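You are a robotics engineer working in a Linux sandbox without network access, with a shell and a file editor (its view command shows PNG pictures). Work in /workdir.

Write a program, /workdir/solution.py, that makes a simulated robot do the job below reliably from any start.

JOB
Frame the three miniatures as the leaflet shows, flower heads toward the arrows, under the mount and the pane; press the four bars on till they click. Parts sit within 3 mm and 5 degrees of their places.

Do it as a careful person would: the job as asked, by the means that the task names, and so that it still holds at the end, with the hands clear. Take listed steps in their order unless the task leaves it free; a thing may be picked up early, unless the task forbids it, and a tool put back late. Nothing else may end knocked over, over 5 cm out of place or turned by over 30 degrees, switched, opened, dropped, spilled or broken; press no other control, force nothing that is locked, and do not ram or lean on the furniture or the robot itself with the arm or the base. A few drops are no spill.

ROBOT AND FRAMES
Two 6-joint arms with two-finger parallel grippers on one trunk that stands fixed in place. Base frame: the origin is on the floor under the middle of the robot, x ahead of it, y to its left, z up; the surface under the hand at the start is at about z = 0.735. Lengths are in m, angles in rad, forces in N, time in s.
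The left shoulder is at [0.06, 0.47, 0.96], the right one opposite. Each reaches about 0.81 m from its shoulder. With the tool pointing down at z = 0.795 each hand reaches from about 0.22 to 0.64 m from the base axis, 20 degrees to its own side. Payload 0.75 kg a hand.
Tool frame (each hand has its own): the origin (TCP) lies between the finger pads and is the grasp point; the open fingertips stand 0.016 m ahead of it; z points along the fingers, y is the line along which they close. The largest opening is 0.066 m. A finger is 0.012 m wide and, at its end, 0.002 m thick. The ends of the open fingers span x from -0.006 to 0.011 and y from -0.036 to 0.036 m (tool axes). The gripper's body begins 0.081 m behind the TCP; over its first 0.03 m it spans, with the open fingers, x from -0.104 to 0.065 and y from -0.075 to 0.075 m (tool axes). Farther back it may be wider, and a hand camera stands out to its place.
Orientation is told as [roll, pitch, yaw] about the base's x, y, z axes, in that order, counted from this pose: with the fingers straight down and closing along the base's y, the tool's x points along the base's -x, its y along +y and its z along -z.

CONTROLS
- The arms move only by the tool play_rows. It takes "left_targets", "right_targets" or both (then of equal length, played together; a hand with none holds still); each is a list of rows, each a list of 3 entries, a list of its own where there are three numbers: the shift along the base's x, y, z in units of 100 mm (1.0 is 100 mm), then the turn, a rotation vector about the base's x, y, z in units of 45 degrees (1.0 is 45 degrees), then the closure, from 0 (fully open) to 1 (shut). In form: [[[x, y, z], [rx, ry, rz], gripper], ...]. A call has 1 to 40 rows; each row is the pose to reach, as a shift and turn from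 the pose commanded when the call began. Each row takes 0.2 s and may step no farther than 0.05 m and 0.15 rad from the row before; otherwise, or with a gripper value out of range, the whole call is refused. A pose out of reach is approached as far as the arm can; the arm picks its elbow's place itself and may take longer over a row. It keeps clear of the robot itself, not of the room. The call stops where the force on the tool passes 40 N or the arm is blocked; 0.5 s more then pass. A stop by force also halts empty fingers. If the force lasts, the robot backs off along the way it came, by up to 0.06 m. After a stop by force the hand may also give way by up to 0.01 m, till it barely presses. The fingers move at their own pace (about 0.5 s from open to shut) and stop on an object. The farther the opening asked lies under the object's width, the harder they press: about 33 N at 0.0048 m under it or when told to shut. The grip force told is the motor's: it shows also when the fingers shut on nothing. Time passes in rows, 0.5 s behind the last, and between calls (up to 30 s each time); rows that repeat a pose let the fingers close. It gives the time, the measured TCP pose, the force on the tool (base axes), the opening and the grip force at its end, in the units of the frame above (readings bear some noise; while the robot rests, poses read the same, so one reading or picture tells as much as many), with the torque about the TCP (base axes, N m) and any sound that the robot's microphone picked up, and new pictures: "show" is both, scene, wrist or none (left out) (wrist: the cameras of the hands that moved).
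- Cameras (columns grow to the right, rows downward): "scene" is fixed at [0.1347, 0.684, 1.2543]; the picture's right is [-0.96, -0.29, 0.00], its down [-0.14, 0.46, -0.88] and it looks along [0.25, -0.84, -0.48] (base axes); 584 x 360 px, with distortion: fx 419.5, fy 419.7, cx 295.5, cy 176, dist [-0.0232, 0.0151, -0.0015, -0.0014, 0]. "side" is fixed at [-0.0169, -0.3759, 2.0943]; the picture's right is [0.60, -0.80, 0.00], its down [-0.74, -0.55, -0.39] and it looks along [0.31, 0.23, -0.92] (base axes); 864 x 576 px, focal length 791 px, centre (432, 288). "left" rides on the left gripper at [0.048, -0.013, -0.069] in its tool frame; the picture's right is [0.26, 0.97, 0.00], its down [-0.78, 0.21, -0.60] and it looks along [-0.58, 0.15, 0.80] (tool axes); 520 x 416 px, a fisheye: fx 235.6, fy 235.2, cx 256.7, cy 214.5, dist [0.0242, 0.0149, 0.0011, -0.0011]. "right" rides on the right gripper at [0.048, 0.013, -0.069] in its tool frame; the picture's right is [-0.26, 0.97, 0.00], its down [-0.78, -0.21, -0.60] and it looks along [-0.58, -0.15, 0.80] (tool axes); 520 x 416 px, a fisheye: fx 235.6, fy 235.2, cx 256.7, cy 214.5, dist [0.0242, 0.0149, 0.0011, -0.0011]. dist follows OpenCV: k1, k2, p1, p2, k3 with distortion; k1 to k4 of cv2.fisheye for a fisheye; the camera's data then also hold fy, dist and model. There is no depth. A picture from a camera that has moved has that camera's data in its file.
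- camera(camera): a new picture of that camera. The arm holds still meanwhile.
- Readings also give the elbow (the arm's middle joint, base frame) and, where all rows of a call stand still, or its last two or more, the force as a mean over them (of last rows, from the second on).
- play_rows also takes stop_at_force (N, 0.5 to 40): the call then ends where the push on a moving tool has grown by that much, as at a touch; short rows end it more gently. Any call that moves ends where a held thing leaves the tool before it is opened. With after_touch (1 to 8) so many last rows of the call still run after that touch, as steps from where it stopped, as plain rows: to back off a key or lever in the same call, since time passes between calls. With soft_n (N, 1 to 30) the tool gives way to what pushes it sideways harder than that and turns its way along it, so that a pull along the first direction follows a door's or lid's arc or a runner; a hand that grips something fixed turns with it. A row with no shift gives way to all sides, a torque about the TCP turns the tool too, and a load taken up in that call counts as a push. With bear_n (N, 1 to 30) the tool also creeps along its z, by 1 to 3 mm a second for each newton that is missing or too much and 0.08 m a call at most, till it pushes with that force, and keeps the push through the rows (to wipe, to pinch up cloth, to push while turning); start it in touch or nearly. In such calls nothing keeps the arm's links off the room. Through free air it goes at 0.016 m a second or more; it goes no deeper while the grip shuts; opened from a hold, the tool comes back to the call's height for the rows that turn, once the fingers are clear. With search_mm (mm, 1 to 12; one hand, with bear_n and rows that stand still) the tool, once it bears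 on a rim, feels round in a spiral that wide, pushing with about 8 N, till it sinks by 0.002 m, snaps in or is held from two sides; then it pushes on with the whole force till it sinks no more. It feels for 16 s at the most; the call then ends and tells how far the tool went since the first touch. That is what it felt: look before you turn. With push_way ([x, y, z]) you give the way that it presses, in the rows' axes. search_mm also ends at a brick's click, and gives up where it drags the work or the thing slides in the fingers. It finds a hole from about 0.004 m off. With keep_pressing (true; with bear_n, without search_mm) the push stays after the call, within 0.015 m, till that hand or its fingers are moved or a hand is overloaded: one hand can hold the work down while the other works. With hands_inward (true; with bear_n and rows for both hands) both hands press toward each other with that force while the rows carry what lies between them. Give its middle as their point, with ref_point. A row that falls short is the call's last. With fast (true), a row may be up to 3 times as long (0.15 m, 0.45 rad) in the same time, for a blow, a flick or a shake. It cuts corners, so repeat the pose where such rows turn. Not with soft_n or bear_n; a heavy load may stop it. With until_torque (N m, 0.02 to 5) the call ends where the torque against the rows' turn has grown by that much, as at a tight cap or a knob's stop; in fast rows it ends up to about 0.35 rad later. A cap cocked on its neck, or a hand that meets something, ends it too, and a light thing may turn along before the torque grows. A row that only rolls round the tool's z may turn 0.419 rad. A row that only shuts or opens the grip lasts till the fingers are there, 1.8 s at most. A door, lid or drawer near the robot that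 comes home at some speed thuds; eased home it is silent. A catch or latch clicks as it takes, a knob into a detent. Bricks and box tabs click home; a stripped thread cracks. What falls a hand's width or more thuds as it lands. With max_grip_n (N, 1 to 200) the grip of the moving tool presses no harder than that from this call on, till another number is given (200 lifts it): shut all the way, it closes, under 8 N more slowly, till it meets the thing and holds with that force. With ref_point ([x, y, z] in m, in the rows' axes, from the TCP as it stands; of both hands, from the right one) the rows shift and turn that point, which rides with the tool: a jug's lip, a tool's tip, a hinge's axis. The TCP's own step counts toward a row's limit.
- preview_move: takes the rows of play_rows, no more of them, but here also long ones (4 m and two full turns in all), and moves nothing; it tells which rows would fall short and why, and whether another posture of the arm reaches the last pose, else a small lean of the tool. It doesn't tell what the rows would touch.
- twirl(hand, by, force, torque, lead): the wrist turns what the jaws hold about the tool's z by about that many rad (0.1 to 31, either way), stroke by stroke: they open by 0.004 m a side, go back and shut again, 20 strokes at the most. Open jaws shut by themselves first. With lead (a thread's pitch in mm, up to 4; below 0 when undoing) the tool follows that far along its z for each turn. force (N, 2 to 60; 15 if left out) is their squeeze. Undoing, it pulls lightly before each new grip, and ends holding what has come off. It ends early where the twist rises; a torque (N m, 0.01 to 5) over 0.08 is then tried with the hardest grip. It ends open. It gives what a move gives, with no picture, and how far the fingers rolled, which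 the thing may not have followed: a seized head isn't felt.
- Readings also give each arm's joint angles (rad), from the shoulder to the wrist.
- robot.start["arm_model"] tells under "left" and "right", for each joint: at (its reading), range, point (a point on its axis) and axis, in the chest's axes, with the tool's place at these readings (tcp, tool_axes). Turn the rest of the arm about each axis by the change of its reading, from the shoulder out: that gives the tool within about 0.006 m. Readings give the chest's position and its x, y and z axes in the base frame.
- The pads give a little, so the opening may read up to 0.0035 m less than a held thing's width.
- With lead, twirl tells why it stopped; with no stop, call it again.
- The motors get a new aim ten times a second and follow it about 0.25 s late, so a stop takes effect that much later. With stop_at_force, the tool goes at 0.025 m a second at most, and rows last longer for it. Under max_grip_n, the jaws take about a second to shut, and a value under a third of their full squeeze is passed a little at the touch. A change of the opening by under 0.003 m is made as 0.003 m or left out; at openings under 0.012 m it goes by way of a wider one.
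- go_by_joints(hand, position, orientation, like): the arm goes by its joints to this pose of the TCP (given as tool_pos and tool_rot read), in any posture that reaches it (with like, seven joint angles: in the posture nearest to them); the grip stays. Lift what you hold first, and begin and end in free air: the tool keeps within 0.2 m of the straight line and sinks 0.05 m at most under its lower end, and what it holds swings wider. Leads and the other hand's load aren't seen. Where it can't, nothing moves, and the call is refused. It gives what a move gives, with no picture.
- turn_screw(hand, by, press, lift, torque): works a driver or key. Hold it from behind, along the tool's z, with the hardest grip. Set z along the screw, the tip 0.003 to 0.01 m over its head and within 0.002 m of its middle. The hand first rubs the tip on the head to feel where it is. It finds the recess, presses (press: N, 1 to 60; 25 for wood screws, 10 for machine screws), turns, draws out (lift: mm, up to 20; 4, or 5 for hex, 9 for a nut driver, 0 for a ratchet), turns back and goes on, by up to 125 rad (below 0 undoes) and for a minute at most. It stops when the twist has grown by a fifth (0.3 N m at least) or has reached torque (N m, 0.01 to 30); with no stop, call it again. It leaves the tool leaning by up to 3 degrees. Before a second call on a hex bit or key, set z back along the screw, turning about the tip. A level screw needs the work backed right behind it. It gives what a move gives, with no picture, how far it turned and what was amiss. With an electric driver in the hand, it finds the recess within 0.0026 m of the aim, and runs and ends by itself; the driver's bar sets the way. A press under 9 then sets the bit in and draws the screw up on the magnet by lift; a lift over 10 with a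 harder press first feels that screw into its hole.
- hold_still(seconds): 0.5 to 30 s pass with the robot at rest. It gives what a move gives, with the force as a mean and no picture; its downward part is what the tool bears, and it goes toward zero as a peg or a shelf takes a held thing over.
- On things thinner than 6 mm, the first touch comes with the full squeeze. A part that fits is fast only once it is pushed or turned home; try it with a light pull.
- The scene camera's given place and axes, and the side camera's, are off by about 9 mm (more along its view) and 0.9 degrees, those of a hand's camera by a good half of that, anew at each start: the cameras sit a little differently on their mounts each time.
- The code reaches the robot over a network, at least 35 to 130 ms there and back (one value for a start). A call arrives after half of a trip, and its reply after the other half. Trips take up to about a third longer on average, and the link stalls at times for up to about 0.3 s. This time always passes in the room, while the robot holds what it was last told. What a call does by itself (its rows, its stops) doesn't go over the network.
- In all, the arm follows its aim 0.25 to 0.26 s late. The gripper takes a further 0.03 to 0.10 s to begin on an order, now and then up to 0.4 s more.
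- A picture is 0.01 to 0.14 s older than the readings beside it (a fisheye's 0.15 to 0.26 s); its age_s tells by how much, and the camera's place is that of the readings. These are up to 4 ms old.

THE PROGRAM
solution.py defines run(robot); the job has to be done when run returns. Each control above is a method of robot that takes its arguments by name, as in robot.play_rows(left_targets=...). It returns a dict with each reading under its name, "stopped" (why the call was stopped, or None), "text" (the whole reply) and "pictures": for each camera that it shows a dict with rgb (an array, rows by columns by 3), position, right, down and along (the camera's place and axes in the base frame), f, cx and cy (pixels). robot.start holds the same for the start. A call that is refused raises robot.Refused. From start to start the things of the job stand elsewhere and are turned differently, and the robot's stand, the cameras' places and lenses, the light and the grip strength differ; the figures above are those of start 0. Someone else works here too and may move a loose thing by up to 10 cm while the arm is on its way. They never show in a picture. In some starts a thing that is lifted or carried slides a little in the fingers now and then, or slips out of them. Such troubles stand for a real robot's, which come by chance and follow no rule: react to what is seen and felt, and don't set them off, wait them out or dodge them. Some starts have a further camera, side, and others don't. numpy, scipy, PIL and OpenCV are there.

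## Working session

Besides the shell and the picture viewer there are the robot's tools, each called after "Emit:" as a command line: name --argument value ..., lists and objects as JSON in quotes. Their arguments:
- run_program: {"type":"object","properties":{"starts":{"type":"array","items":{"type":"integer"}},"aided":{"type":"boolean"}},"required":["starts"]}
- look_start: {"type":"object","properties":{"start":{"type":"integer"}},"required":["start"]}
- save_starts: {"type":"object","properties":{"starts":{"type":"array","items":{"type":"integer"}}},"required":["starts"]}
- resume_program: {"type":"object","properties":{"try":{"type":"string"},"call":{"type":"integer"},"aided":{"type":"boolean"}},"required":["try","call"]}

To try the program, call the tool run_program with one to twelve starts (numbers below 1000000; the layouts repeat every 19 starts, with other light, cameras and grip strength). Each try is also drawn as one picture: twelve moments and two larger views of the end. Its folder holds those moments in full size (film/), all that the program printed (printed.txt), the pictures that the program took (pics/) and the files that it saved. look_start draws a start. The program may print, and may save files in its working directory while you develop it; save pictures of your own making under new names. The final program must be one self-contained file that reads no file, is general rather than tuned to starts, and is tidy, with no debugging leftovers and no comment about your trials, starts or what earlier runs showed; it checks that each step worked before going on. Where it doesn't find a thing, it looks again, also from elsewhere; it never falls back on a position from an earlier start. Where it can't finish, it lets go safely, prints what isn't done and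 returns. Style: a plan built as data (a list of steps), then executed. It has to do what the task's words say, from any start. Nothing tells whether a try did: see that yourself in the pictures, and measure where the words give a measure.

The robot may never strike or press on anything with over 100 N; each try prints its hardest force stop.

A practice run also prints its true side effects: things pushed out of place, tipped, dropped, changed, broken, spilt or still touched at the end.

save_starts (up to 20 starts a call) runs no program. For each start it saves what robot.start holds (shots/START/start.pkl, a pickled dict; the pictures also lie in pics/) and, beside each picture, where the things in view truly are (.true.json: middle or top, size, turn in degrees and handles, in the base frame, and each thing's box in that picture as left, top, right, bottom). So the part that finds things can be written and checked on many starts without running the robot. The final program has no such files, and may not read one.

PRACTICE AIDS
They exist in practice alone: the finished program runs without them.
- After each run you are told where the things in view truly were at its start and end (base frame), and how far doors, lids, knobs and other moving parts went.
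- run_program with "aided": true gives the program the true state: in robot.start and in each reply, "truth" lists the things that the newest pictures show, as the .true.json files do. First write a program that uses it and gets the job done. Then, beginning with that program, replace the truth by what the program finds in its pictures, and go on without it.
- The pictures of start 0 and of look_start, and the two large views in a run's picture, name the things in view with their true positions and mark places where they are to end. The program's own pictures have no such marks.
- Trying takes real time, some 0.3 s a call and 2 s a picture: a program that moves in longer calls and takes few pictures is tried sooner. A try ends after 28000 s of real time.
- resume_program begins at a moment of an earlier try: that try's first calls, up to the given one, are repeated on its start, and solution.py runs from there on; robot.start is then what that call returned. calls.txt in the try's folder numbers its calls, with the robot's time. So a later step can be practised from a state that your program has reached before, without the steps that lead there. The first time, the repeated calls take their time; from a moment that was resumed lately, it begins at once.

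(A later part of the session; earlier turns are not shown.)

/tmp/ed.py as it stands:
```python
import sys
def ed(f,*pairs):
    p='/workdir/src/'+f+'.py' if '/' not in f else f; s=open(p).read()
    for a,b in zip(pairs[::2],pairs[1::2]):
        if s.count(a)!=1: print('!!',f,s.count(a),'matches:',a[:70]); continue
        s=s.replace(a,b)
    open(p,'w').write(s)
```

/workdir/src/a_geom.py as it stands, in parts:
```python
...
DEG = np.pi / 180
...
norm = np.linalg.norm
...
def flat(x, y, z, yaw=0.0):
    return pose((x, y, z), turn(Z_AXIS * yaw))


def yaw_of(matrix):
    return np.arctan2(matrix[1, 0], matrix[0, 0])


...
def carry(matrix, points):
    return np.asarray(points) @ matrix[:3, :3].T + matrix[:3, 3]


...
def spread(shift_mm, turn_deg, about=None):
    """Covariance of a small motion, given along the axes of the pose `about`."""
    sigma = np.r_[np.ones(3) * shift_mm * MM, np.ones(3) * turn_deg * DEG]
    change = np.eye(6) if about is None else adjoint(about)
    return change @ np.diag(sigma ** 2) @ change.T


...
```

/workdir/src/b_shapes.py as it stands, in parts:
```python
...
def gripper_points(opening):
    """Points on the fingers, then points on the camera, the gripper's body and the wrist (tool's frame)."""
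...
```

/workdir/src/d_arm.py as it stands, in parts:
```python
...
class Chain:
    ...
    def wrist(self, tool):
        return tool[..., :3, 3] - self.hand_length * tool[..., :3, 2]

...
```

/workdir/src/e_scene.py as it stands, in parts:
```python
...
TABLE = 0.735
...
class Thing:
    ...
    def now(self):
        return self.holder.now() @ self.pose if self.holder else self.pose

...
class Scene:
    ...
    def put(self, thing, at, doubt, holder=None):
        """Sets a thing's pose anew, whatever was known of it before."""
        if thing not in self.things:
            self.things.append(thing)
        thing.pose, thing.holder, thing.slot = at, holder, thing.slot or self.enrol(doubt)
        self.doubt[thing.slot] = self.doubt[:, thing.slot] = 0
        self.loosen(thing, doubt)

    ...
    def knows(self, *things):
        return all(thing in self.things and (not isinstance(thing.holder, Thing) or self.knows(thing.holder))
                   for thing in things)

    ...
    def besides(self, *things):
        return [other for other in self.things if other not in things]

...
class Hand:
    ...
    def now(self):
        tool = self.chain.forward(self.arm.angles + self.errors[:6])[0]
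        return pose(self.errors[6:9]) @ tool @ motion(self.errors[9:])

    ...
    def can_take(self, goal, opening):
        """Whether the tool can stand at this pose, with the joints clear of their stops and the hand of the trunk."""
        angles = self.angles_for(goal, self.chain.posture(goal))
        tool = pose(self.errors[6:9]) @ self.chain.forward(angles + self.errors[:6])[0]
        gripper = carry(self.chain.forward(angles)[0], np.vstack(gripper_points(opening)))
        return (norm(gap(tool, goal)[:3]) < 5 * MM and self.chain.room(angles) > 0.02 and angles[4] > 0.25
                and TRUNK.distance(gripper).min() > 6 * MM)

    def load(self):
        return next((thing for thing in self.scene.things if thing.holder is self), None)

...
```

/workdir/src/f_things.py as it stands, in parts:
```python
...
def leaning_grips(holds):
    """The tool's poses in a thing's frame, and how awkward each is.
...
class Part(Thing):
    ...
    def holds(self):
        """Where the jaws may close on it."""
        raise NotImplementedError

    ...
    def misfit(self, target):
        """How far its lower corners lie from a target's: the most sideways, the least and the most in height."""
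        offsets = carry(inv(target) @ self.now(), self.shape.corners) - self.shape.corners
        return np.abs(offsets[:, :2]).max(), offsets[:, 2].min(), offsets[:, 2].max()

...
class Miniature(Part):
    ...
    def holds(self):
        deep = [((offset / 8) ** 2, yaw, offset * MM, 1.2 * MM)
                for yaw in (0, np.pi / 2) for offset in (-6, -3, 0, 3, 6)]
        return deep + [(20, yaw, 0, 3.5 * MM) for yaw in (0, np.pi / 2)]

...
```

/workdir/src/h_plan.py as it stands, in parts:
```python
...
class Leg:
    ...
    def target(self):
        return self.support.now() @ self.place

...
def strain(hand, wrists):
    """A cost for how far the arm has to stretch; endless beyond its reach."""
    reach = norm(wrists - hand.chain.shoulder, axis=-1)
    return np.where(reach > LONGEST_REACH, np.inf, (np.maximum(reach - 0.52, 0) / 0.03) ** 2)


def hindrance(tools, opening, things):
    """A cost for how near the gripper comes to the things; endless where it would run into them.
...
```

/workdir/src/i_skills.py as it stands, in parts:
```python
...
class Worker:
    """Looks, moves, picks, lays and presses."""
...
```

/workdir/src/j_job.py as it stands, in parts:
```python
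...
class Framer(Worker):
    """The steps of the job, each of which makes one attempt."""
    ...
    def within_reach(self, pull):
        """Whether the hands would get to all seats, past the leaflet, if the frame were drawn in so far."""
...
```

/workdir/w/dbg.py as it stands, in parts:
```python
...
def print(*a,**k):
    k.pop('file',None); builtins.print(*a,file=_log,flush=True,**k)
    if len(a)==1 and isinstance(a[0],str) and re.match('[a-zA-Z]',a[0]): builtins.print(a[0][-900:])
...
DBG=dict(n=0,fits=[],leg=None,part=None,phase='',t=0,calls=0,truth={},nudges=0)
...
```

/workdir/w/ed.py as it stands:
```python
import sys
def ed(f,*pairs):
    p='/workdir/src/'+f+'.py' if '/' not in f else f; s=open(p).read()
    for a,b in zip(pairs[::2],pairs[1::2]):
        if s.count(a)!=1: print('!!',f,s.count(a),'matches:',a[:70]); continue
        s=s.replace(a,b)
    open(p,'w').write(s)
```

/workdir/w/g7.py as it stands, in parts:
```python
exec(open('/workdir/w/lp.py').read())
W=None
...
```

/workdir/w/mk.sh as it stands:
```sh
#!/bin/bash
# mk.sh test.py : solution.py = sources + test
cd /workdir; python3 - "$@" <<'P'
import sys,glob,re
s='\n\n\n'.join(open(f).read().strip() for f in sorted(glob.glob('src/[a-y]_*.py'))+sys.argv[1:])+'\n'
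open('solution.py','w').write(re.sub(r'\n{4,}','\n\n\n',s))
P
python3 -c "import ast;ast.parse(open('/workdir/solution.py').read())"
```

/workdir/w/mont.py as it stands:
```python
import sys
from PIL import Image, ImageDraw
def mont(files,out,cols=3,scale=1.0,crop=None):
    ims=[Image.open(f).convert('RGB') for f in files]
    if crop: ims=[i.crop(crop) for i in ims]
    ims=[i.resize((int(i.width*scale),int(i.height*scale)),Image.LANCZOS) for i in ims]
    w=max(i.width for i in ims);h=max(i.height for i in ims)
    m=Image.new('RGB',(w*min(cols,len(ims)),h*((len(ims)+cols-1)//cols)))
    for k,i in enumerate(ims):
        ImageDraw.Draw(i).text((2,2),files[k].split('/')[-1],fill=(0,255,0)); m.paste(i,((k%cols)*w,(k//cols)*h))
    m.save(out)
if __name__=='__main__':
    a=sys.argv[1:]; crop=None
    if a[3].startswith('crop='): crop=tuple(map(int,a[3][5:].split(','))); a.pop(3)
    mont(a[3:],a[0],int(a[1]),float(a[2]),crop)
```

```bash
cd /workdir/w; cat > e53.py <<'EOF'
from ed import ed
ed('j_job', '''        kit = self.kit
        return any(bar.seated for bar in kit.bars) or (self.scene.knows(kit.frame) and self.within_reach(-0.01))
''', '''        known = self.scene.knows(self.kit.frame, self.kit.leaflet)
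        return any(bar.seated for bar in self.kit.bars) or (known and self.within_reach(-0.01))
''')
EOF
python e53.py; cd ..; cat > w/c5.py <<'EOF'
DROPS={}; SPAN={}; LAST=None
_pf=Framer.pull_frame
def pull_frame(self):
    F=self.kit.frame; print('pull frame from %s yaw %.0f'%((F.now()[:2,3]*1e3).round(),yaw_of(F.now())/DEG))
    try: _pf(self)
    finally: print('pulled to %s yaw %.0f'%((F.now()[:2,3]*1e3).round(),yaw_of(F.now())/DEG))
Framer.pull_frame=pull_frame
_fl=flight
def flight(hand,goal):
    p=_fl(hand,goal)
    if p is None:
        print('   NOFLIGHT',hand.side,'from',hand.now()[:3,3]*1e3,'to',goal[:3,3]*1e3,'z',goal[:3,2]*100,'x',goal[:3,0]*100,'load',hand.load() and hand.load().name)
        DBG['nf']=DBG.get('nf',0)+1
        pickle.dump(dict(side=hand.side,start=hand.now(),goal=goal,angles=hand.arm.angles,errors=hand.errors,things={t.name:(t.now(),t.holder is hand) for t in hand.scene.things}),open('N%02d.pkl'%DBG['nf'],'wb'))
    return p
_rel=Worker.release
def release(self,part,leg):
    _rel(self,part,leg); print('   released: seated',part.seated,'misfit',np.array(part.misfit(leg.target()))*1e3)
Worker.release=release
EOF
w/mk.sh w/dbg.py w/drop.py w/c5.py
```

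```text
(no output)
```

Emit:
run_program --starts '[296,295,339,358,334,331,332,333]' --aided true

```text
start 296: the program ran to its end; ended at 860 s after 814 calls; force stops 0; side effects: none; picture: runs/052_start296/film.png
truly, at the start (base frame, m): triple picture frame middle [0.491, -0.13, 0.751], turned -107.0 degrees; pink cosmos miniature middle [0.425, 0.075, 0.749], turned -89.0 degrees; purple agapanthus miniature middle [0.422, 0.235, 0.749], turned -89.0 degrees; yellow daisy miniature middle [0.424, 0.155, 0.749], turned -89.0 degrees; green window mount middle [0.509, 0.156, 0.75], turned -89.0 degrees; clear pane middle [0.599, 0.158, 0.75], turned -89.0 degrees; long frame bar middle [0.54, -0.487, 0.747], turned 90.0 degrees; long frame bar middle [0.503, -0.422, 0.747], turned -93.0 degrees; short frame bar middle [0.442, -0.491, 0.747], turned -137.0 degrees; short frame bar middle [0.36, -0.315, 0.747], turned -126.0 degrees; board for frame bars middle [0.478, -0.421, 0.738], turned -93.0 degrees; board for pictures middle [0.509, 0.156, 0.742], turned -89.0 degrees; leaflet middle [0.716, -0.11, 0.882], turned -90.0 degrees
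truly, at the end (base frame, m): triple picture frame middle [0.496, -0.127, 0.751], turned -107.0 degrees; pink cosmos miniature middle [0.513, -0.07, 0.752], turned -107.0 degrees; purple agapanthus miniature middle [0.496, -0.127, 0.752], turned -107.0 degrees; yellow daisy miniature middle [0.479, -0.184, 0.752], turned -107.0 degrees; green window mount middle [0.497, -0.127, 0.756], turned -107.0 degrees; clear pane middle [0.495, -0.127, 0.758], turned -107.0 degrees; long frame bar middle [0.531, -0.138, 0.767], turned -107.0 degrees; long frame bar middle [0.461, -0.116, 0.767], turned -107.0 degrees; short frame bar middle [0.526, -0.029, 0.767], turned 73.0 degrees; short frame bar middle [0.467, -0.224, 0.767], turned -107.0 degrees; board for frame bars middle [0.478, -0.421, 0.738], turned -93.0 degrees; board for pictures middle [0.509, 0.156, 0.742], turned -89.0 degrees
Done.
robot time 860 real 1128 cpu 112 looks 248

start 295: the program ran to its end; ended at 1098 s after 902 calls; force stops 0; side effects: none; picture: runs/052_start295/film.png
truly, at the start (base frame, m): triple picture frame middle [0.361, 0.064, 0.751], turned -94.0 degrees; pink cosmos miniature middle [0.23, 0.281, 0.749], turned -96.0 degrees; purple agapanthus miniature middle [0.247, 0.44, 0.749], turned -96.0 degrees; yellow daisy miniature middle [0.239, 0.36, 0.749], turned -96.0 degrees; green window mount middle [0.323, 0.352, 0.75], turned -96.0 degrees; clear pane middle [0.413, 0.342, 0.75], turned -96.0 degrees; long frame bar middle [0.52, -0.287, 0.745], turned -63.0 degrees; long frame bar middle [0.374, -0.238, 0.747], turned -88.0 degrees; short frame bar middle [0.459, 0.014, 0.741], turned -16.0 degrees; short frame bar middle [0.322, -0.175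, 0.747], turned -33.0 degrees; leaflet middle [0.559, 0.083, 0.882], turned -90.0 degrees; board for pictures middle [0.323, 0.352, 0.742], turned -96.0 degrees; board for frame bars middle [0.349, -0.239, 0.738], turned -88.0 degrees
truly, at the end (base frame, m): triple picture frame middle [0.365, 0.063, 0.751], turned -94.0 degrees; pink cosmos miniature middle [0.369, 0.123, 0.752], turned -94.0 degrees; purple agapanthus miniature middle [0.366, 0.063, 0.752], turned -94.0 degrees; yellow daisy miniature middle [0.361, 0.002, 0.752], turned -95.0 degrees; green window mount middle [0.365, 0.063, 0.756], turned -94.0 degrees; clear pane middle [0.364, 0.064, 0.758], turned -94.0 degrees; long frame bar middle [0.402, 0.06, 0.767], turned 86.0 degrees; long frame bar middle [0.328, 0.066, 0.767], turned 86.0 degrees; short frame bar middle [0.373, 0.165, 0.767], turned 86.0 degrees; short frame bar middle [0.357, -0.039, 0.767], turned 86.0 degrees; board for pictures middle [0.323, 0.352, 0.742], turned -96.0 degrees; board for frame bars middle [0.349, -0.239, 0.738], turned -88.0 degrees
lay the purple miniature in: the purple miniature slipped out of the left hand
lay the purple miniature in: the purple miniature slipped out of the left hand
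lay the purple miniature in: the purple miniature slid in the jaws
lay the yellow miniature in: the yellow miniature slipped out of the left hand
lay the second long bar in: the right hand has no clear way to its goal
lay the second long bar in: the right hand has no clear way to its goal
lay the first short bar in: the first short bar slid in the jaws
lay the first short bar in: the first short bar slid in the jaws
Done.
robot time 1098 real 1598 cpu 251 looks 283

start 339: the program ran to its end; ended at 826 s after 787 calls; force stops 0; side effects: none; picture: runs/052_start339/film.png
truly, at the start (base frame, m): triple picture frame middle [0.588, -0.03, 0.751], turned -89.0 degrees; pink cosmos miniature middle [0.457, 0.164, 0.749], turned -88.0 degrees; purple agapanthus miniature middle [0.453, 0.324, 0.749], turned -88.0 degrees; yellow daisy miniature middle [0.455, 0.244, 0.749], turned -88.0 degrees; green window mount middle [0.54, 0.246, 0.75], turned -88.0 degrees; clear pane middle [0.63, 0.249, 0.75], turned -88.0 degrees; long frame bar middle [0.421, -0.139, 0.744], turned 79.0 degrees; long frame bar middle [0.575, -0.32, 0.747], turned -90.0 degrees; short frame bar middle [0.389, -0.287, 0.741], turned 78.0 degrees; short frame bar middle [0.39, -0.375, 0.741], turned -118.0 degrees; board for pictures middle [0.54, 0.246, 0.742], turned -88.0 degrees; board for frame bars middle [0.55, -0.32, 0.738], turned -90.0 degrees
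truly, at the end (base frame, m): triple picture frame middle [0.511, -0.031, 0.751], turned -90.0 degrees; pink cosmos miniature middle [0.511, 0.029, 0.752], turned -90.0 degrees; purple agapanthus miniature middle [0.511, -0.031, 0.752], turned -90.0 degrees; yellow daisy miniature middle [0.511, -0.091, 0.752], turned -90.0 degrees; green window mount middle [0.511, -0.031, 0.756], turned -90.0 degrees; clear pane middle [0.511, -0.03, 0.758], turned -90.0 degrees; long frame bar middle [0.474, -0.031, 0.767], turned 90.0 degrees; long frame bar middle [0.548, -0.031, 0.767], turned -90.0 degrees; short frame bar middle [0.51, -0.133, 0.767], turned 89.0 degrees; short frame bar middle [0.511, 0.071, 0.767], turned 90.0 degrees; board for frame bars middle [0.55, -0.32, 0.738], turned -90.0 degrees; board for pictures middle [0.54, 0.246, 0.742], turned -88.0 degrees
pull frame from [585. -28.] yaw -89
pulled to [507. -28.] yaw -89
lay the first long bar in: the first long bar lies otherwise than it seemed from afar
Done.
robot time 826 real 1100 cpu 134 looks 237

start 358: the program ran to its end; ended at 798 s after 732 calls; force stops 0; side effects: none; picture: runs/052_start358/film.png
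truly, at the start (base frame, m): triple picture frame middle [0.588, -0.03, 0.751], turned -89.0 degrees; pink cosmos miniature middle [0.457, 0.164, 0.749], turned -88.0 degrees; purple agapanthus miniature middle [0.453, 0.324, 0.749], turned -88.0 degrees; yellow daisy miniature middle [0.455, 0.244, 0.749], turned -88.0 degrees; green window mount middle [0.54, 0.246, 0.75], turned -88.0 degrees; clear pane middle [0.63, 0.249, 0.75], turned -88.0 degrees; long frame bar middle [0.421, -0.139, 0.744], turned 79.0 degrees; long frame bar middle [0.575, -0.32, 0.747], turned -90.0 degrees; short frame bar middle [0.389, -0.287, 0.741], turned 78.0 degrees; short frame bar middle [0.39, -0.375, 0.741], turned -118.0 degrees; board for frame bars middle [0.55, -0.32, 0.738], turned -90.0 degrees; board for pictures middle [0.54, 0.246, 0.742], turned -88.0 degrees; leaflet middle [0.766, -0.018, 0.882], turned -90.0 degrees
truly, at the end (base frame, m): triple picture frame middle [0.51, -0.03, 0.751], turned -90.0 degrees; pink cosmos miniature middle [0.511, 0.029, 0.752], turned -89.0 degrees; purple agapanthus miniature middle [0.51, -0.03, 0.752], turned -90.0 degrees; yellow daisy miniature middle [0.51, -0.091, 0.752], turned -90.0 degrees; green window mount middle [0.511, -0.031, 0.756], turned -89.0 degrees; clear pane middle [0.51, -0.031, 0.758], turned -90.0 degrees; long frame bar middle [0.473, -0.031, 0.767], turned 90.0 degrees; long frame bar middle [0.547, -0.03, 0.767], turned -90.0 degrees; short frame bar middle [0.511, -0.132, 0.767], turned 90.0 degrees; short frame bar middle [0.51, 0.072, 0.767], turned -90.0 degrees; board for frame bars middle [0.55, -0.32, 0.738], turned -90.0 degrees; board for pictures middle [0.54, 0.246, 0.742],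 turned -88.0 degrees
pull frame from [583. -23.] yaw -88
pulled to [506. -24.] yaw -89
Done.
robot time 798 real 1086 cpu 137 looks 208

start 334: the program ran to its end; ended at 815 s after 739 calls; force stops 0; side effects: none; picture: runs/052_start334/film.png
truly, at the start (base frame, m): triple picture frame middle [0.491, -0.13, 0.751], turned -107.0 degrees; pink cosmos miniature middle [0.425, 0.075, 0.749], turned -89.0 degrees; purple agapanthus miniature middle [0.422, 0.235, 0.749], turned -89.0 degrees; yellow daisy miniature middle [0.424, 0.155, 0.749], turned -89.0 degrees; green window mount middle [0.509, 0.156, 0.75], turned -89.0 degrees; clear pane middle [0.599, 0.158, 0.75], turned -89.0 degrees; long frame bar middle [0.54, -0.487, 0.747], turned 90.0 degrees; long frame bar middle [0.503, -0.422, 0.747], turned -93.0 degrees; short frame bar middle [0.442, -0.491, 0.747], turned -137.0 degrees; short frame bar middle [0.36, -0.315, 0.747], turned -126.0 degrees; board for frame bars middle [0.478, -0.421, 0.738], turned -93.0 degrees; leaflet middle [0.716, -0.11, 0.882], turned -90.0 degrees; board for pictures middle [0.509, 0.156, 0.742], turned -89.0 degrees
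truly, at the end (base frame, m): triple picture frame middle [0.492, -0.13, 0.751], turned -107.0 degrees; pink cosmos miniature middle [0.509, -0.073, 0.752], turned -107.0 degrees; purple agapanthus miniature middle [0.491, -0.13, 0.752], turned -107.0 degrees; yellow daisy miniature middle [0.474, -0.187, 0.752], turned -107.0 degrees; green window mount middle [0.491, -0.13, 0.756], turned -107.0 degrees; clear pane middle [0.491, -0.131, 0.758], turned -107.0 degrees; long frame bar middle [0.527, -0.141, 0.767], turned -107.0 degrees; long frame bar middle [0.456, -0.119, 0.767], turned -107.0 degrees; short frame bar middle [0.521, -0.032, 0.767], turned 73.0 degrees; short frame bar middle [0.462, -0.228, 0.767], turned -106.0 degrees; board for frame bars middle [0.478, -0.421, 0.738], turned -93.0 degrees; board for pictures middle [0.509, 0.156, 0.742], turned -89.0 degrees
Done.
robot time 815 real 1033 cpu 104 looks 219

start 331: the program ran to its end; ended at 656 s after 584 calls; force stops 0; side effects: none; picture: runs/052_start331/film.png
truly, at the start (base frame, m): triple picture frame middle [0.395, 0.066, 0.751], turned -88.0 degrees; pink cosmos miniature middle [0.308, 0.275, 0.749], turned -85.0 degrees; purple agapanthus miniature middle [0.293, 0.435, 0.749], turned -85.0 degrees; yellow daisy miniature middle [0.301, 0.355, 0.749], turned -85.0 degrees; green window mount middle [0.385, 0.363, 0.75], turned -85.0 degrees; clear pane middle [0.475, 0.371, 0.75], turned -85.0 degrees; long frame bar middle [0.248, -0.218, 0.741], turned 92.0 degrees; long frame bar middle [0.425, -0.22, 0.747], turned -90.0 degrees; short frame bar middle [0.48, -0.104, 0.747], turned -123.0 degrees; short frame bar middle [0.498, -0.198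, 0.747], turned 100.0 degrees; leaflet middle [0.622, 0.065, 0.882], turned -90.0 degrees; board for frame bars middle [0.4, -0.22, 0.738], turned -90.0 degrees; board for pictures middle [0.385, 0.363, 0.742], turned -85.0 degrees
truly, at the end (base frame, m): triple picture frame middle [0.399, 0.062, 0.751], turned -88.0 degrees; pink cosmos miniature middle [0.397, 0.123, 0.752], turned -88.0 degrees; purple agapanthus miniature middle [0.399, 0.063, 0.752], turned -88.0 degrees; yellow daisy miniature middle [0.4, 0.003, 0.752], turned -88.0 degrees; green window mount middle [0.4, 0.062, 0.756], turned 92.0 degrees; clear pane middle [0.4, 0.061, 0.758], turned 92.0 degrees; long frame bar middle [0.362, 0.061, 0.767], turned 92.0 degrees; long frame bar middle [0.436, 0.063, 0.767], turned -88.0 degrees; short frame bar middle [0.403, -0.04, 0.767], turned -88.0 degrees; short frame bar middle [0.395, 0.164, 0.767], turned -88.0 degrees; board for pictures middle [0.385, 0.363, 0.742], turned -85.0 degrees; board for frame bars middle [0.4, -0.22, 0.738], turned -90.0 degrees
Done.
robot time 656 real 947 cpu 116 looks 186

start 332: the program ran to its end; ended at 997 s after 852 calls; force stops 0; side effects: none; picture: runs/052_start332/film.png
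truly, at the start (base frame, m): triple picture frame middle [0.344, 0.055, 0.751], turned -98.0 degrees; pink cosmos miniature middle [0.253, 0.272, 0.749], turned -90.0 degrees; purple agapanthus miniature middle [0.253, 0.432, 0.749], turned -90.0 degrees; yellow daisy miniature middle [0.253, 0.352, 0.749], turned -90.0 degrees; green window mount middle [0.338, 0.352, 0.75], turned -90.0 degrees; clear pane middle [0.428, 0.352, 0.75], turned -90.0 degrees; long frame bar middle [0.422, -0.224, 0.747], turned -86.0 degrees; long frame bar middle [0.362, -0.228, 0.747], turned -86.0 degrees; short frame bar middle [0.461, 0.045, 0.741], turned 67.0 degrees; short frame bar middle [0.226, -0.227, 0.747], turned 125.0 degrees; board for pictures middle [0.338, 0.352, 0.742], turned -90.0 degrees; leaflet middle [0.57, 0.059, 0.882], turned -90.0 degrees; board for frame bars middle [0.337, -0.23, 0.738], turned -86.0 degrees; leaflet middle [0.574, -0.165, 1.417], turned -90.0 degrees
truly, at the end (base frame, m): triple picture frame middle [0.347, 0.05, 0.751], turned -98.0 degrees; pink cosmos miniature middle [0.355, 0.11, 0.752], turned -98.0 degrees; purple agapanthus miniature middle [0.346, 0.05, 0.752], turned -98.0 degrees; yellow daisy miniature middle [0.338, -0.009, 0.752], turned -98.0 degrees; green window mount middle [0.346, 0.049, 0.756], turned -98.0 degrees; clear pane middle [0.346, 0.05, 0.758], turned 82.0 degrees; long frame bar middle [0.383, 0.044, 0.767], turned 82.0 degrees; long frame bar middle [0.31, 0.055, 0.767], turned 82.0 degrees; short frame bar middle [0.361, 0.15, 0.767], turned 81.0 degrees; short frame bar middle [0.332, -0.051, 0.767], turned 82.0 degrees; board for pictures middle [0.338, 0.352, 0.742], turned -90.0 degrees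; board for frame bars middle [0.337, -0.23, 0.738], turned -86.0 degrees
lay the yellow miniature in: the yellow miniature slipped out of the left hand
lay the mount in: the mount slipped out of the left hand
lay the first short bar in: the first short bar slid in the jaws
lay the first short bar in: the first short bar slid in the jaws
Done.
robot time 997 real 1379 cpu 190 looks 254

start 333: the program ran to its end; ended at 541 s after 294 calls; force stops 0; side effects: none; picture: runs/052_start333/film.png
truly, at the start (base frame, m): triple picture frame middle [0.361, 0.064, 0.751], turned -94.0 degrees; pink cosmos miniature middle [0.23, 0.281, 0.749], turned -96.0 degrees; purple agapanthus miniature middle [0.247, 0.44, 0.749], turned -96.0 degrees; yellow daisy miniature middle [0.239, 0.36, 0.749], turned -96.0 degrees; green window mount middle [0.323, 0.352, 0.75], turned -96.0 degrees; clear pane middle [0.413, 0.342, 0.75], turned -96.0 degrees; long frame bar middle [0.52, -0.287, 0.745], turned -63.0 degrees; long frame bar middle [0.374, -0.238, 0.747], turned -88.0 degrees; short frame bar middle [0.459, 0.014, 0.741], turned -16.0 degrees; short frame bar middle [0.322, -0.175, 0.747], turned -33.0 degrees; board for pictures middle [0.323, 0.352, 0.742], turned -96.0 degrees; leaflet middle [0.559, 0.083, 0.882], turned -90.0 degrees; board for frame bars middle [0.349, -0.239, 0.738], turned -88.0 degrees
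truly, at the end (base frame, m): triple picture frame middle [0.361, 0.065, 0.751], turned -94.0 degrees; pink cosmos miniature middle [0.365, 0.126, 0.752], turned -94.0 degrees; purple agapanthus miniature middle [0.36, 0.066, 0.752], turned -94.0 degrees; yellow daisy miniature middle [0.616, 0.451, 0.738], turned 92.0 degrees; green window mount middle [0.323, 0.352, 0.75], turned -96.0 degrees; clear pane middle [0.413, 0.342, 0.75], turned -96.0 degrees; long frame bar middle [0.52, -0.287, 0.745], turned -63.0 degrees; long frame bar middle [0.374, -0.238, 0.747], turned -88.0 degrees; short frame bar middle [0.459, 0.014, 0.741], turned -16.0 degrees; short frame bar middle [0.322, -0.175, 0.747], turned -33.0 degrees; board for pictures middle [0.323, 0.352, 0.742], turned -96.0 degrees; board for frame bars middle [0.349, -0.239, 0.738], turned -88.0 degrees
lay the purple miniature in: the purple miniature slid in the jaws
lay the yellow miniature in: the yellow miniature is not where it was
lay the yellow miniature in: the yellow miniature cannot be got at where it seemed to lie
lay the yellow miniature in: the yellow miniature cannot be got at where it seemed to lie
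lay the yellow miniature in: the yellow miniature cannot be got at where it seemed to lie
lay the yellow miniature in: the yellow miniature cannot be got at where it seemed to lie
lay the yellow miniature in: the yellow miniature cannot be got at where it seemed to lie
lay the yellow miniature in: the yellow miniature cannot be got at where it seemed to lie
lay the yellow miniature in: the yellow miniature cannot be got at where it seemed to lie
free what cannot be taken up: no hand gets to the yellow miniature
lay the yellow miniature in: the yellow miniature cannot be got at where it seemed to lie
lay the yellow miniature in: the yellow miniature cannot be got at where it seemed to lie
lay the yellow miniature in: the yellow miniature cannot be got at where it seemed to lie
free what cannot be taken up: no hand gets to the yellow miniature
lay the yellow miniature in: the yellow miniature cannot be got at where it seemed to lie
lay the yellow miniature in: the yellow miniature cannot be got at where it seemed to lie
lay the yellow miniature in: the yellow miniature cannot be got at where it seemed to lie
free what cannot be taken up: no hand gets to the yellow miniature
lay the yellow miniature in: the yellow miniature cannot be got at where it seemed to lie
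lay the yellow miniature in: the yellow miniature cannot be got at where it seemed to lie
lay the yellow miniature in: the yellow miniature cannot be got at where it seemed to lie
free what cannot be taken up: no hand gets to the yellow miniature
Not done: lay the yellow miniature in; lay the mount in; lay the pane in; feel that the pane lies flat; lay the first long bar in; press the first long bar on; lay the second long bar in; press the second long bar on; lay the first short bar in; press the first short bar on; lay the second short bar in; press the second short bar on
robot time 541 real 847 cpu 267 looks 98
```

```bash
cd /workdir; grep -n "yellow\|TRUTH" runs/052_start333/log.txt | cut -c1-220 | head -40; echo; awk '/== pick yellow/{f=1} f' runs/052_start333/log.txt | head -70 | cut -c1-200; echo; grep -n "NOFLIGHT" -B3 -A2 runs/052_start295/log.txt | cut -c1-220
```

```text
27:   found yellow miniature [231.3 363.8 745. ] -96 tilt 0
53:   TRUTH pink cosmos miniature [505. 396. 738.] 0.0 0
83:   TRUTH pink cosmos miniature [365. 124. 752.] -94.0 0
119:   TRUTH purple agapanthus miniature [362.  63. 755.] -94.0 8
153:== pick yellow miniature left grip [ 0.   7.8 17. ] lean 15 roll 0 on table from [232.9 363.1 745.9] to [232.9 363.1 745.9]
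168:== lay yellow miniature left grip [-0.   6.6 16.6] lean 15 roll -0 on table from [232.8 363.6 775. ] to [540. 440. 735.]
178:   TRUTH yellow daisy miniature [545. 436. 738.] 90.0 0
181:== pick yellow miniature left grip [-5.2  0.  17.2] lean 5 roll 0 on table from [539.8 440.2 734.6] to [539.8 440.2 734.6]
184:   TRUTH yellow daisy miniature [616. 451. 738.] 92.0 0
187:lay the yellow miniature in: the yellow miniature is not where it was
189:   found yellow miniature [609.5 454.8 736.4] 92 tilt 1
190:lay the yellow miniature in: the yellow miniature cannot be got at where it seemed to lie
192:   found yellow miniature [610.4 455.  736.1] 91 tilt 1
193:lay the yellow miniature in: the yellow miniature cannot be got at where it seemed to lie
195:   found yellow miniature [610.2 453.7 735.7] 92 tilt 0
196:lay the yellow miniature in: the yellow miniature cannot be got at where it seemed to lie
198:   found yellow miniature [610.3 454.1 735.5] 92 tilt 0
199:lay the yellow miniature in: the yellow miniature cannot be got at where it seemed to lie
201:   found yellow miniature [610.9 454.8 736.3] 91 tilt 1
202:lay the yellow miniature in: the yellow miniature cannot be got at where it seemed to lie
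204:   found yellow miniature [609.9 453.5 736.2] 92 tilt 0
205:lay the yellow miniature in: the yellow miniature cannot be got at where it seemed to lie
207:   found yellow miniature [610.7 454.2 735.7] 92 tilt 0
208:lay the yellow miniature in: the yellow miniature cannot be got at where it seemed to lie
210:   found yellow miniature [610.7 455.2 736.3] 92 tilt 1
211:== rake yellow miniature [610.7 455.2 736.3]
212:free what cannot be taken up: no hand gets to the yellow miniature
213:lay the yellow miniature in: the yellow miniature cannot be got at where it seemed to lie
215:   found yellow miniature [610.2 453.7 735.8] 92 tilt 0
216:lay the yellow miniature in: the yellow miniature cannot be got at where it seemed to lie
218:   found yellow miniature [610.7 454.4 735.8] 92 tilt 0
219:lay the yellow miniature in: the yellow miniature cannot be got at where it seemed to lie
221:   found yellow miniature [610.5 454.4 736.8] 91 tilt 1
222:== rake yellow miniature [610.5 454.4 736.8]
223:free what cannot be taken up: no hand gets to the yellow miniature
224:lay the yellow miniature in: the yellow miniature cannot be got at where it seemed to lie
226:   found yellow miniature [610.1 454.1 736.1] 92 tilt 0
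227:lay the yellow miniature in: the yellow miniature cannot be got at where it seemed to lie
229:   found yellow miniature [610.8 454.5 735.5] 92 tilt 0
230:lay the yellow miniature in: the yellow miniature cannot be got at where it seemed to lie

== pick yellow miniature left grip [ 0.   7.8 17. ] lean 15 roll 0 on table from [232.9 363.1 745.9] to [232.9 363.1 745.9]
 L68 t=306 c200 n0 yello:57/1.00
     tool [ 0.2  0.3 76.8] [ 0.   0.1 -0. ] w 53.9
 L69 t=307 c202 n0 yello:80/1.00
     tool [-0.2  0.9 25.6] [ 0.1  0.1 -0.1] w 53.9
 L70 t=309 c204 n0 yello:92/1.00
     tool [-0.9  0.1  8.5] [ 0.   0.5 -0. ] w 53.9
 L71 t=310 c206 n1 yello:98/1.00
     tool [-1.3  0.4 -0.4] [ 0.2  0.5 -0.1] w 53.9
 L72 t=310 c207 n0 yello:98/1.00
     tool [-1.3  0.3 -0.4] [ 0.2  0.5 -0.1] w 53.9
 L73 t=312 c209 n0 yello=:74/1.00
     held [0.8 0.  0.8] [0.  0.5 0. ] w 40.9
 L74 t=314 c213 n0 yello:71/0.96
     held [1.1 0.  0.7] [-0.   0.4  0.2] w 40.9
== lay yellow miniature left grip [-0.   6.6 16.6] lean 15 roll -0 on table from [232.8 363.6 775. ] to [540. 440. 735.]
 L75 t=337 c217 n0 yello!:40/0.55x0.65
     held [0. 0. 0.] [-0. -0.  0.]  part [-0.   0.7 40.1] [ 0.2 -0.1  0.3] F [ 1.2 -0.5  3.8] w 40.9
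 L76 t=338 c219 n0 yello=:55/0.74
     held [0. 0. 0.] [-0. -0.  0.]  part [ 0.4  0.5 13.7] [0.2 0.  0. ] F [ 2.5 -1.5  4.7] w 40.9
 L77 t=340 c222 n2 yello=:74/1.00
     held [0. 0. 0.] [-0. -0.  0.]  part [-0.2 -0.5  2.2] [-0.   0.3  0. ] F [ 2.7 -0.9 -1.1] w 40.9
 L78 t=342 c224 n1 yello=:74/1.00
     held [0. 0. 0.] [-0. -0.  0.]  part [ 0.1 -0.2  1.3] [ 0.   0.2 -0. ] F [-0.3  0.6  5.1] w 40.9
   ->lower True
   TRUTH yellow daisy miniature [545. 436. 738.] 90.0 0
 L79 t=344 c227 n0 yello:74/1.00  part [ 0.2  0.2 -0.4] [-0.1  0.  -0.1] F [-0.5  0.7 -7.3] w 49.7
   released: seated False misfit [ 0.3 -0.5 -0.4]
== pick yellow miniature left grip [-5.2  0.  17.2] lean 5 roll 0 on table from [539.8 440.2 734.6] to [539.8 440.2 734.6]
 L80 t=350 c231 n0 yello:58/1.00
     tool [-0.1  1.9 75.7] [-0.3 -0.2  0.2] w 53.9
   TRUTH yellow daisy miniature [616. 451. 738.] 92.0 0
 L81 t=352 c233 n0 yello!:0/0.00x0.07
     tool [-1.4 -1.  23.9] [0.1 0.3 0. ] w 53.9
lay the yellow miniature in: the yellow miniature is not where it was
 L82 t=358 c237 n0 
   found yellow miniature [609.5 454.8 736.4] 92 tilt 1
lay the yellow miniature in: the yellow miniature cannot be got at where it seemed to lie
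 L83 t=369 c241 n0 
   found yellow miniature [610.4 455.  736.1] 91 tilt 1
lay the yellow miniature in: the yellow miniature cannot be got at where it seemed to lie
 L84 t=381 c245 n0 
   found yellow miniature [610.2 453.7 735.7] 92 tilt 0
lay the yellow miniature in: the yellow miniature cannot be got at where it seemed to lie
 L85 t=391 c247 n0 
   found yellow miniature [610.3 454.1 735.5] 92 tilt 0
lay the yellow miniature in: the yellow miniature cannot be got at where it seemed to lie
 L86 t=402 c251 n0 
   found yellow miniature [610.9 454.8 736.3] 91 tilt 1
lay the yellow miniature in: the yellow miniature cannot be got at where it seemed to lie
 L87 t=414 c255 n0 
   found yellow miniature [609.9 453.5 736.2] 92 tilt 0
lay the yellow miniature in: the yellow miniature cannot be got at where it seemed to lie
 L88 t=424 c259 n0 
   found yellow miniature [610.7 454.2 735.7] 92 tilt 0
lay the yellow miniature in: the yellow miniature cannot be got at where it seemed to lie
 L89 t=434 c261 n0 
   found yellow miniature [610.7 455.2 736.3] 92 tilt 1
== rake yellow miniature [610.7 455.2 736.3]
free what cannot be taken up: no hand gets to the yellow miniature
lay the yellow miniature in: the yellow miniature cannot be got at where it seemed to lie
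 L90 t=447 c265 n0 
   found yellow miniature [610.2 453.7 735.8] 92 tilt 0
lay the yellow miniature in: the yellow miniature cannot be got at where it seemed to lie
 L91 t=458 c269 n0 
   found yellow miniature [610.7 454.4 735.8] 92 tilt 0
lay the yellow miniature in: the yellow miniature cannot be got at where it seemed to lie
 L92 t=469 c273 n0 
   found yellow miniature [610.5 454.4 736.8] 91 tilt 1
== rake yellow miniature [610.5 454.4 736.8]

433- L187 t=798 c600 n0 slong=:82/1.00 frame:108/0.82
434-     held [ 0.1 -0.8  0.7] [-1.3 -0.5 -0.6] w 20.5
435-== lay second long bar right grip [-71.7  -0.8  19.4] lean 4 roll -4 on frame from [ 517.2 -281.6  767.4] to [395.6  64.3 760.4]
436:   NOFLIGHT right from [ 485.2 -217.7  787.9] to [391.1  -7.3 825.8] z [ -5.5   8.3 -99.5] x [ 7.  99.4  7.9] load second long bar
437-lay the second long bar in: the right hand has no clear way to its goal
438-== lay second long bar right grip [-71.7  -0.8  19.4] lean 4 roll -4 on frame from [ 517.2 -281.6  767.4] to [395.6  64.3 760.4]
439:   NOFLIGHT right from [ 485.2 -217.7  787.9] to [391.1  -7.3 825.8] z [ -5.5   8.3 -99.5] x [ 7.  99.4  7.9] load second long bar
440-lay the second long bar in: the right hand has no clear way to its goal
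441-== lay second long bar right grip [-71.7  -0.8  19.4] lean 4 roll -4 on table from [ 517.2 -281.6  767.4] to [ 320. -280.  741.]
```

View /workdir/runs/052_start333/film.png

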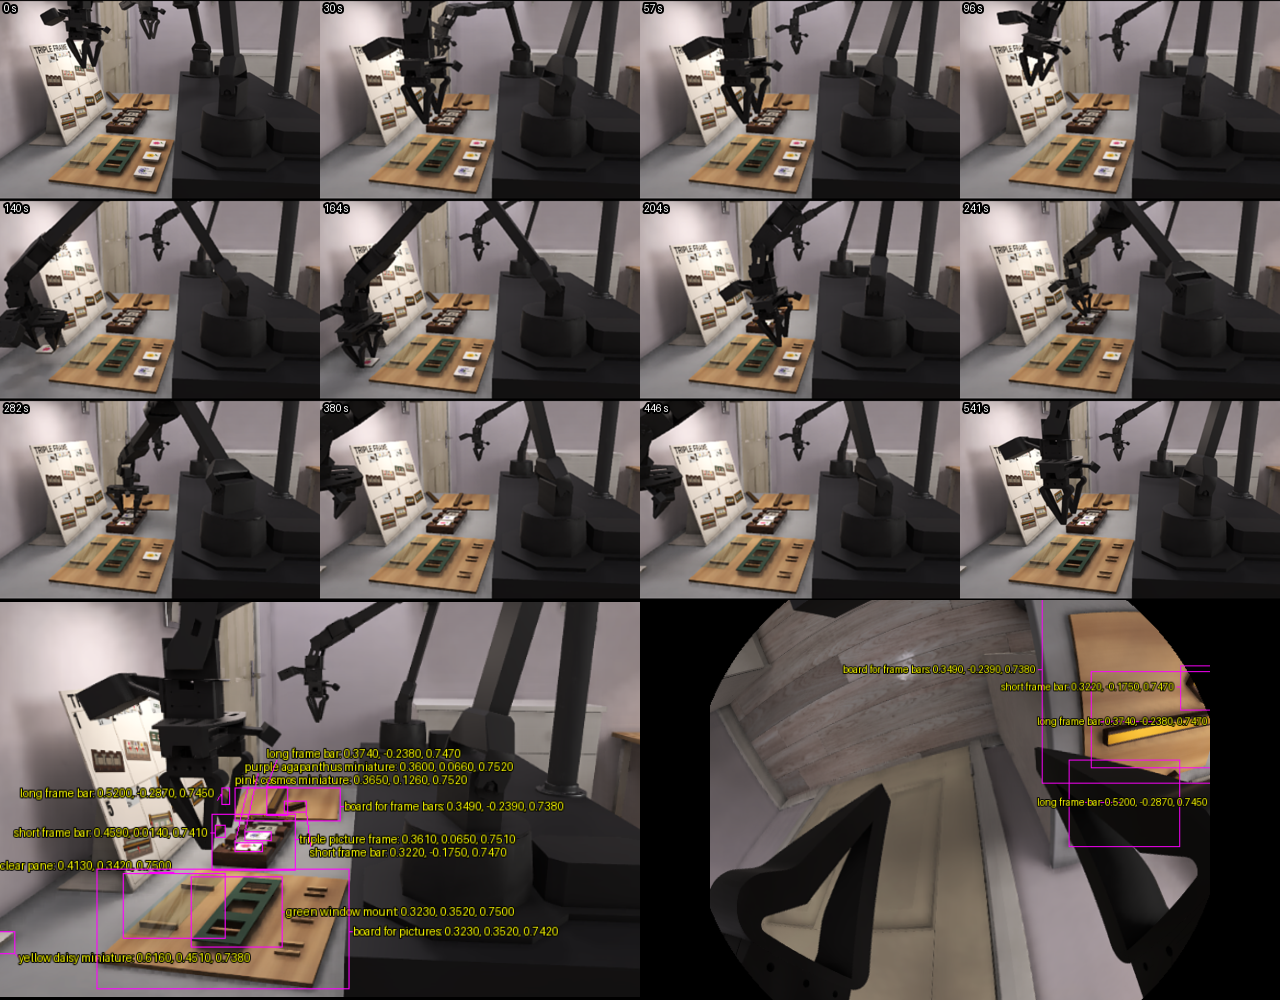

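```bash
cd /workdir; grep -n "def gripper_points" -A 16 src/*.py; grep -n "def leaning_down" -A 5 src/*.py; grep -n "def trunk_shape" -A 14 src/b_shapes.py; grep -n "def table_shape" -A 6 src/b_shapes.py; cat > w/q6.py <<'EOF'
exec(open('/workdir/w/lp.py').read())
import os
class R0:
    class Refused(Exception): pass
    start=pickle.load(open('/workdir/shots/10/start.pkl','rb'))
d=pickle.load(open('/workdir/runs/052_start333/L083.pkl','rb'))
print({k:(v[0][:3,3]*1e3).round() for k,v in d['things'].items()})
W=Framer(R0); K=W.kit; S=W.scene
every={t.name:t for t in [K.table,K.trunk,K.room_wall,K.frame,K.leaflet,*K.boards,*K.parts]}
for n,(at,h) in d['things'].items(): S.put(every[n],at,spread(.3,.2))
m=K.miniatures[2]; S.put(m,flat(.61,.454,TABLE,92*DEG),spread(.3,.2))
g,a=leaning_grips(m.holds()); tools=m.now()@g; h=W.hands[0]
for name,obs in (('all',S.besides(m)),('no wall',S.besides(m,K.room_wall))):
    c=hindrance(tools,m.opening,obs)+strain(h,h.chain.wrist(tools)); ok=[k for k in np.flatnonzero(np.isfinite(c)) if h.can_take(tools[k],m.opening)]
    print(name,np.isfinite(c).sum(),len(ok))
f,b=gripper_points(m.opening)
for k in ok[::6]: print('z',tools[k][:3,2],'x',tools[k][:3,0],'far body %.3f'%carry(tools[k],b)[:,0].max(),'reach %.3f'%norm(h.chain.wrist(tools[k])-h.chain.shoulder))
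print(min(carry(tools[k],b)[:,0].max() for k in ok))
EOF
export OMP_NUM_THREADS=1 OPENBLAS_NUM_THREADS=1; python w/q6.py; python w/mont.py w/a.png 2 0.7 runs/052_start333/L083.jpg runs/052_start333/L084.jpg runs/052_start333/L080.jpg runs/052_start333/L081.jpg
```

```text
src/b_shapes.py:293:def gripper_points(opening):
src/b_shapes.py-294-    """Points on the fingers, then points on the camera, the gripper's body and the wrist (tool's frame)."""
src/b_shapes.py-295-    fingers = [(x, side * (opening / MM / 2 + y), 16 - up)
src/b_shapes.py-296-               for up in (0, 3, 6, 9, 12, 16, 22, 30, 40, 52) for side in (-1, 1)
src/b_shapes.py-297-               for x in np.linspace(-1.3 - 0.36 * up, 8.9 + 0.18 * up, 3) for y in (0.1 * up, 2 + 0.46 * up)]
src/b_shapes.py-298-    body = [*itertools.product((30, 68), (-33, 0, 33), (-55, -81)), (0, -75, -69), (0, 75, -69),
src/b_shapes.py-299-            *itertools.product((-104, -50, 0, 65), (-75, -25, 25, 75), (-81,)),
src/b_shapes.py-300-            *itertools.product((-104, 65), (-75, 75), (-130,)), *itertools.product((-50, 50), (-50, 50), (-230,))]
src/b_shapes.py-301-    return np.array(fingers) * MM, np.array(body) * MM
src/d_arm.py:8:def leaning_down(yaw, lean=0.0):
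src/d_arm.py-9-    """The tool's axes with the fingers down, turned about the vertical and leant about the closing line."""
src/d_arm.py-10-    return turn(Z_AXIS * yaw) @ turn(Y_AXIS * lean) @ POINTING_DOWN
src/d_arm.py-11-
src/d_arm.py-12-
src/d_arm.py-13-def heading(tool):
162:def trunk_shape():
163-    """The robot's own platform and the columns of its arms, in the base frame."""
164-    shape = Shape(plain=True)
165-    shape.box(0, 176, -800, 800, 0, 817)
166-    for side in (-470, 470):
167-        shape.box(0, 167, side - 112, side + 112, 0, 1100)
168-    return shape.done()
169-
170-
171-def board_shape(u=140.0, v=125.0, top=6.0, stands=False):
172-    """A board, bare or with the stands for the miniatures (toward -v) and the rails for the sheets."""
173-    shape = Shape(firm=0.25, plain=True)
174-    shape.box(-u, u, -v, v, 0, top)
175-    shape.rim(-u, u, -v, v, top, WOODEN, WOODEN, top, step=6)
176-    if stands:
150:def table_shape():
151-    shape = Shape(plain=True)
152-    shape.box(0, 1000, -1000, 1000, -20, 0)
153-    return shape.done()
154-
155-
156-def room_wall_shape():
{'table': array([ -0.,   0., 735.]), 'trunk': array([0., 0., 0.]), 'frame': array([357.,  68., 735.]), 'leaflet': array([494.,  87., 738.]), 'wall': array([647.,  91.,   2.]), 'one board': array([ 345., -237.,  735.]), 'first long bar': array([ 370., -236.,  741.]), 'first short bar': array([ 319., -172.,  741.]), 'second short bar': array([455.,  18., 735.]), 'second long bar': array([ 516., -284.,  739.]), 'other board': array([317., 355., 735.]), 'pane': array([407., 346., 749.]), 'mount': array([318., 355., 750.])}
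all 10 0
no wall 216 169
z [-0.01  0.34 -0.94] x [ 0.03 -0.94 -0.34] far body 0.689 reach 0.560
z [ 0.01 -0.17 -0.98] x [ 0.03 -0.98  0.17] far body 0.687 reach 0.549
z [ 0.01 -0.34 -0.94] x [-0.03  0.94 -0.34] far body 0.688 reach 0.550
z [-0.01  0.17 -0.98] x [-0.03  0.98  0.17] far body 0.690 reach 0.555
z [ 0.   -0.09 -1.  ] x [ 0.03 -1.    0.09] far body 0.687 reach 0.549
z [ 0.02 -0.57 -0.82] x [ 0.03 -0.82  0.57] far body 0.685 reach 0.558
z [-0.    0.09 -1.  ] x [-0.03  1.    0.09] far body 0.689 reach 0.552
z [-0.    0.09 -1.  ] x [ 0.03 -1.   -0.09] far body 0.688 reach 0.551
z [ 0.01 -0.42 -0.91] x [ 0.03 -0.91  0.42] far body 0.685 reach 0.553
z [ 0.   -0.09 -1.  ] x [-0.03  1.   -0.09] far body 0.688 reach 0.549
z [-0.01  0.26 -0.97] x [ 0.03 -0.97 -0.26] far body 0.688 reach 0.556
z [ 0.01 -0.26 -0.97] x [ 0.03 -0.97  0.26] far body 0.686 reach 0.550
z [ 0.01 -0.26 -0.97] x [-0.03  0.97 -0.26] far body 0.688 reach 0.549
z [-0.01  0.26 -0.97] x [-0.03  0.97  0.26] far body 0.690 reach 0.557
z [ 0.   -0.09 -1.  ] x [ 0.03 -1.    0.09] far body 0.687 reach 0.549
z [ 0.02 -0.57 -0.82] x [ 0.03 -0.82  0.57] far body 0.685 reach 0.559
z [-0.    0.09 -1.  ] x [-0.03  1.    0.09] far body 0.689 reach 0.551
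z [ 0.34  0.01 -0.94] x [-0.94 -0.03 -0.34] far body 0.687 reach 0.486
z [ 0.34  0.01 -0.94] x [0.94 0.03 0.34] far body 0.650 reach 0.476
z [ 0.  0. -1.] x [-1.   -0.03  0.  ] far body 0.723 reach 0.557
z [ 0.17  0.01 -0.98] x [-0.98 -0.03 -0.17] far body 0.702 reach 0.516
z [ 0.34  0.01 -0.94] x [-0.94 -0.03 -0.34] far body 0.678 reach 0.477
z [ 0.34  0.01 -0.94] x [0.94 0.03 0.34] far body 0.641 reach 0.467
z [ 0.  0. -1.] x [-1.   -0.03  0.  ] far body 0.714 reach 0.548
z [-0.    0.09 -1.  ] x [ 0.03 -1.   -0.09] far body 0.688 reach 0.551
z [ 0.01 -0.42 -0.91] x [ 0.03 -0.91  0.42] far body 0.685 reach 0.553
z [ 0.   -0.09 -1.  ] x [-0.03  1.   -0.09] far body 0.688 reach 0.549
z [ 0.42  0.01 -0.91] x [0.91 0.03 0.42] far body 0.639 reach 0.456
z [-0.09 -0.   -1.  ] x [-1.   -0.03  0.09] far body 0.733 reach 0.573
0.6333172358492148
```

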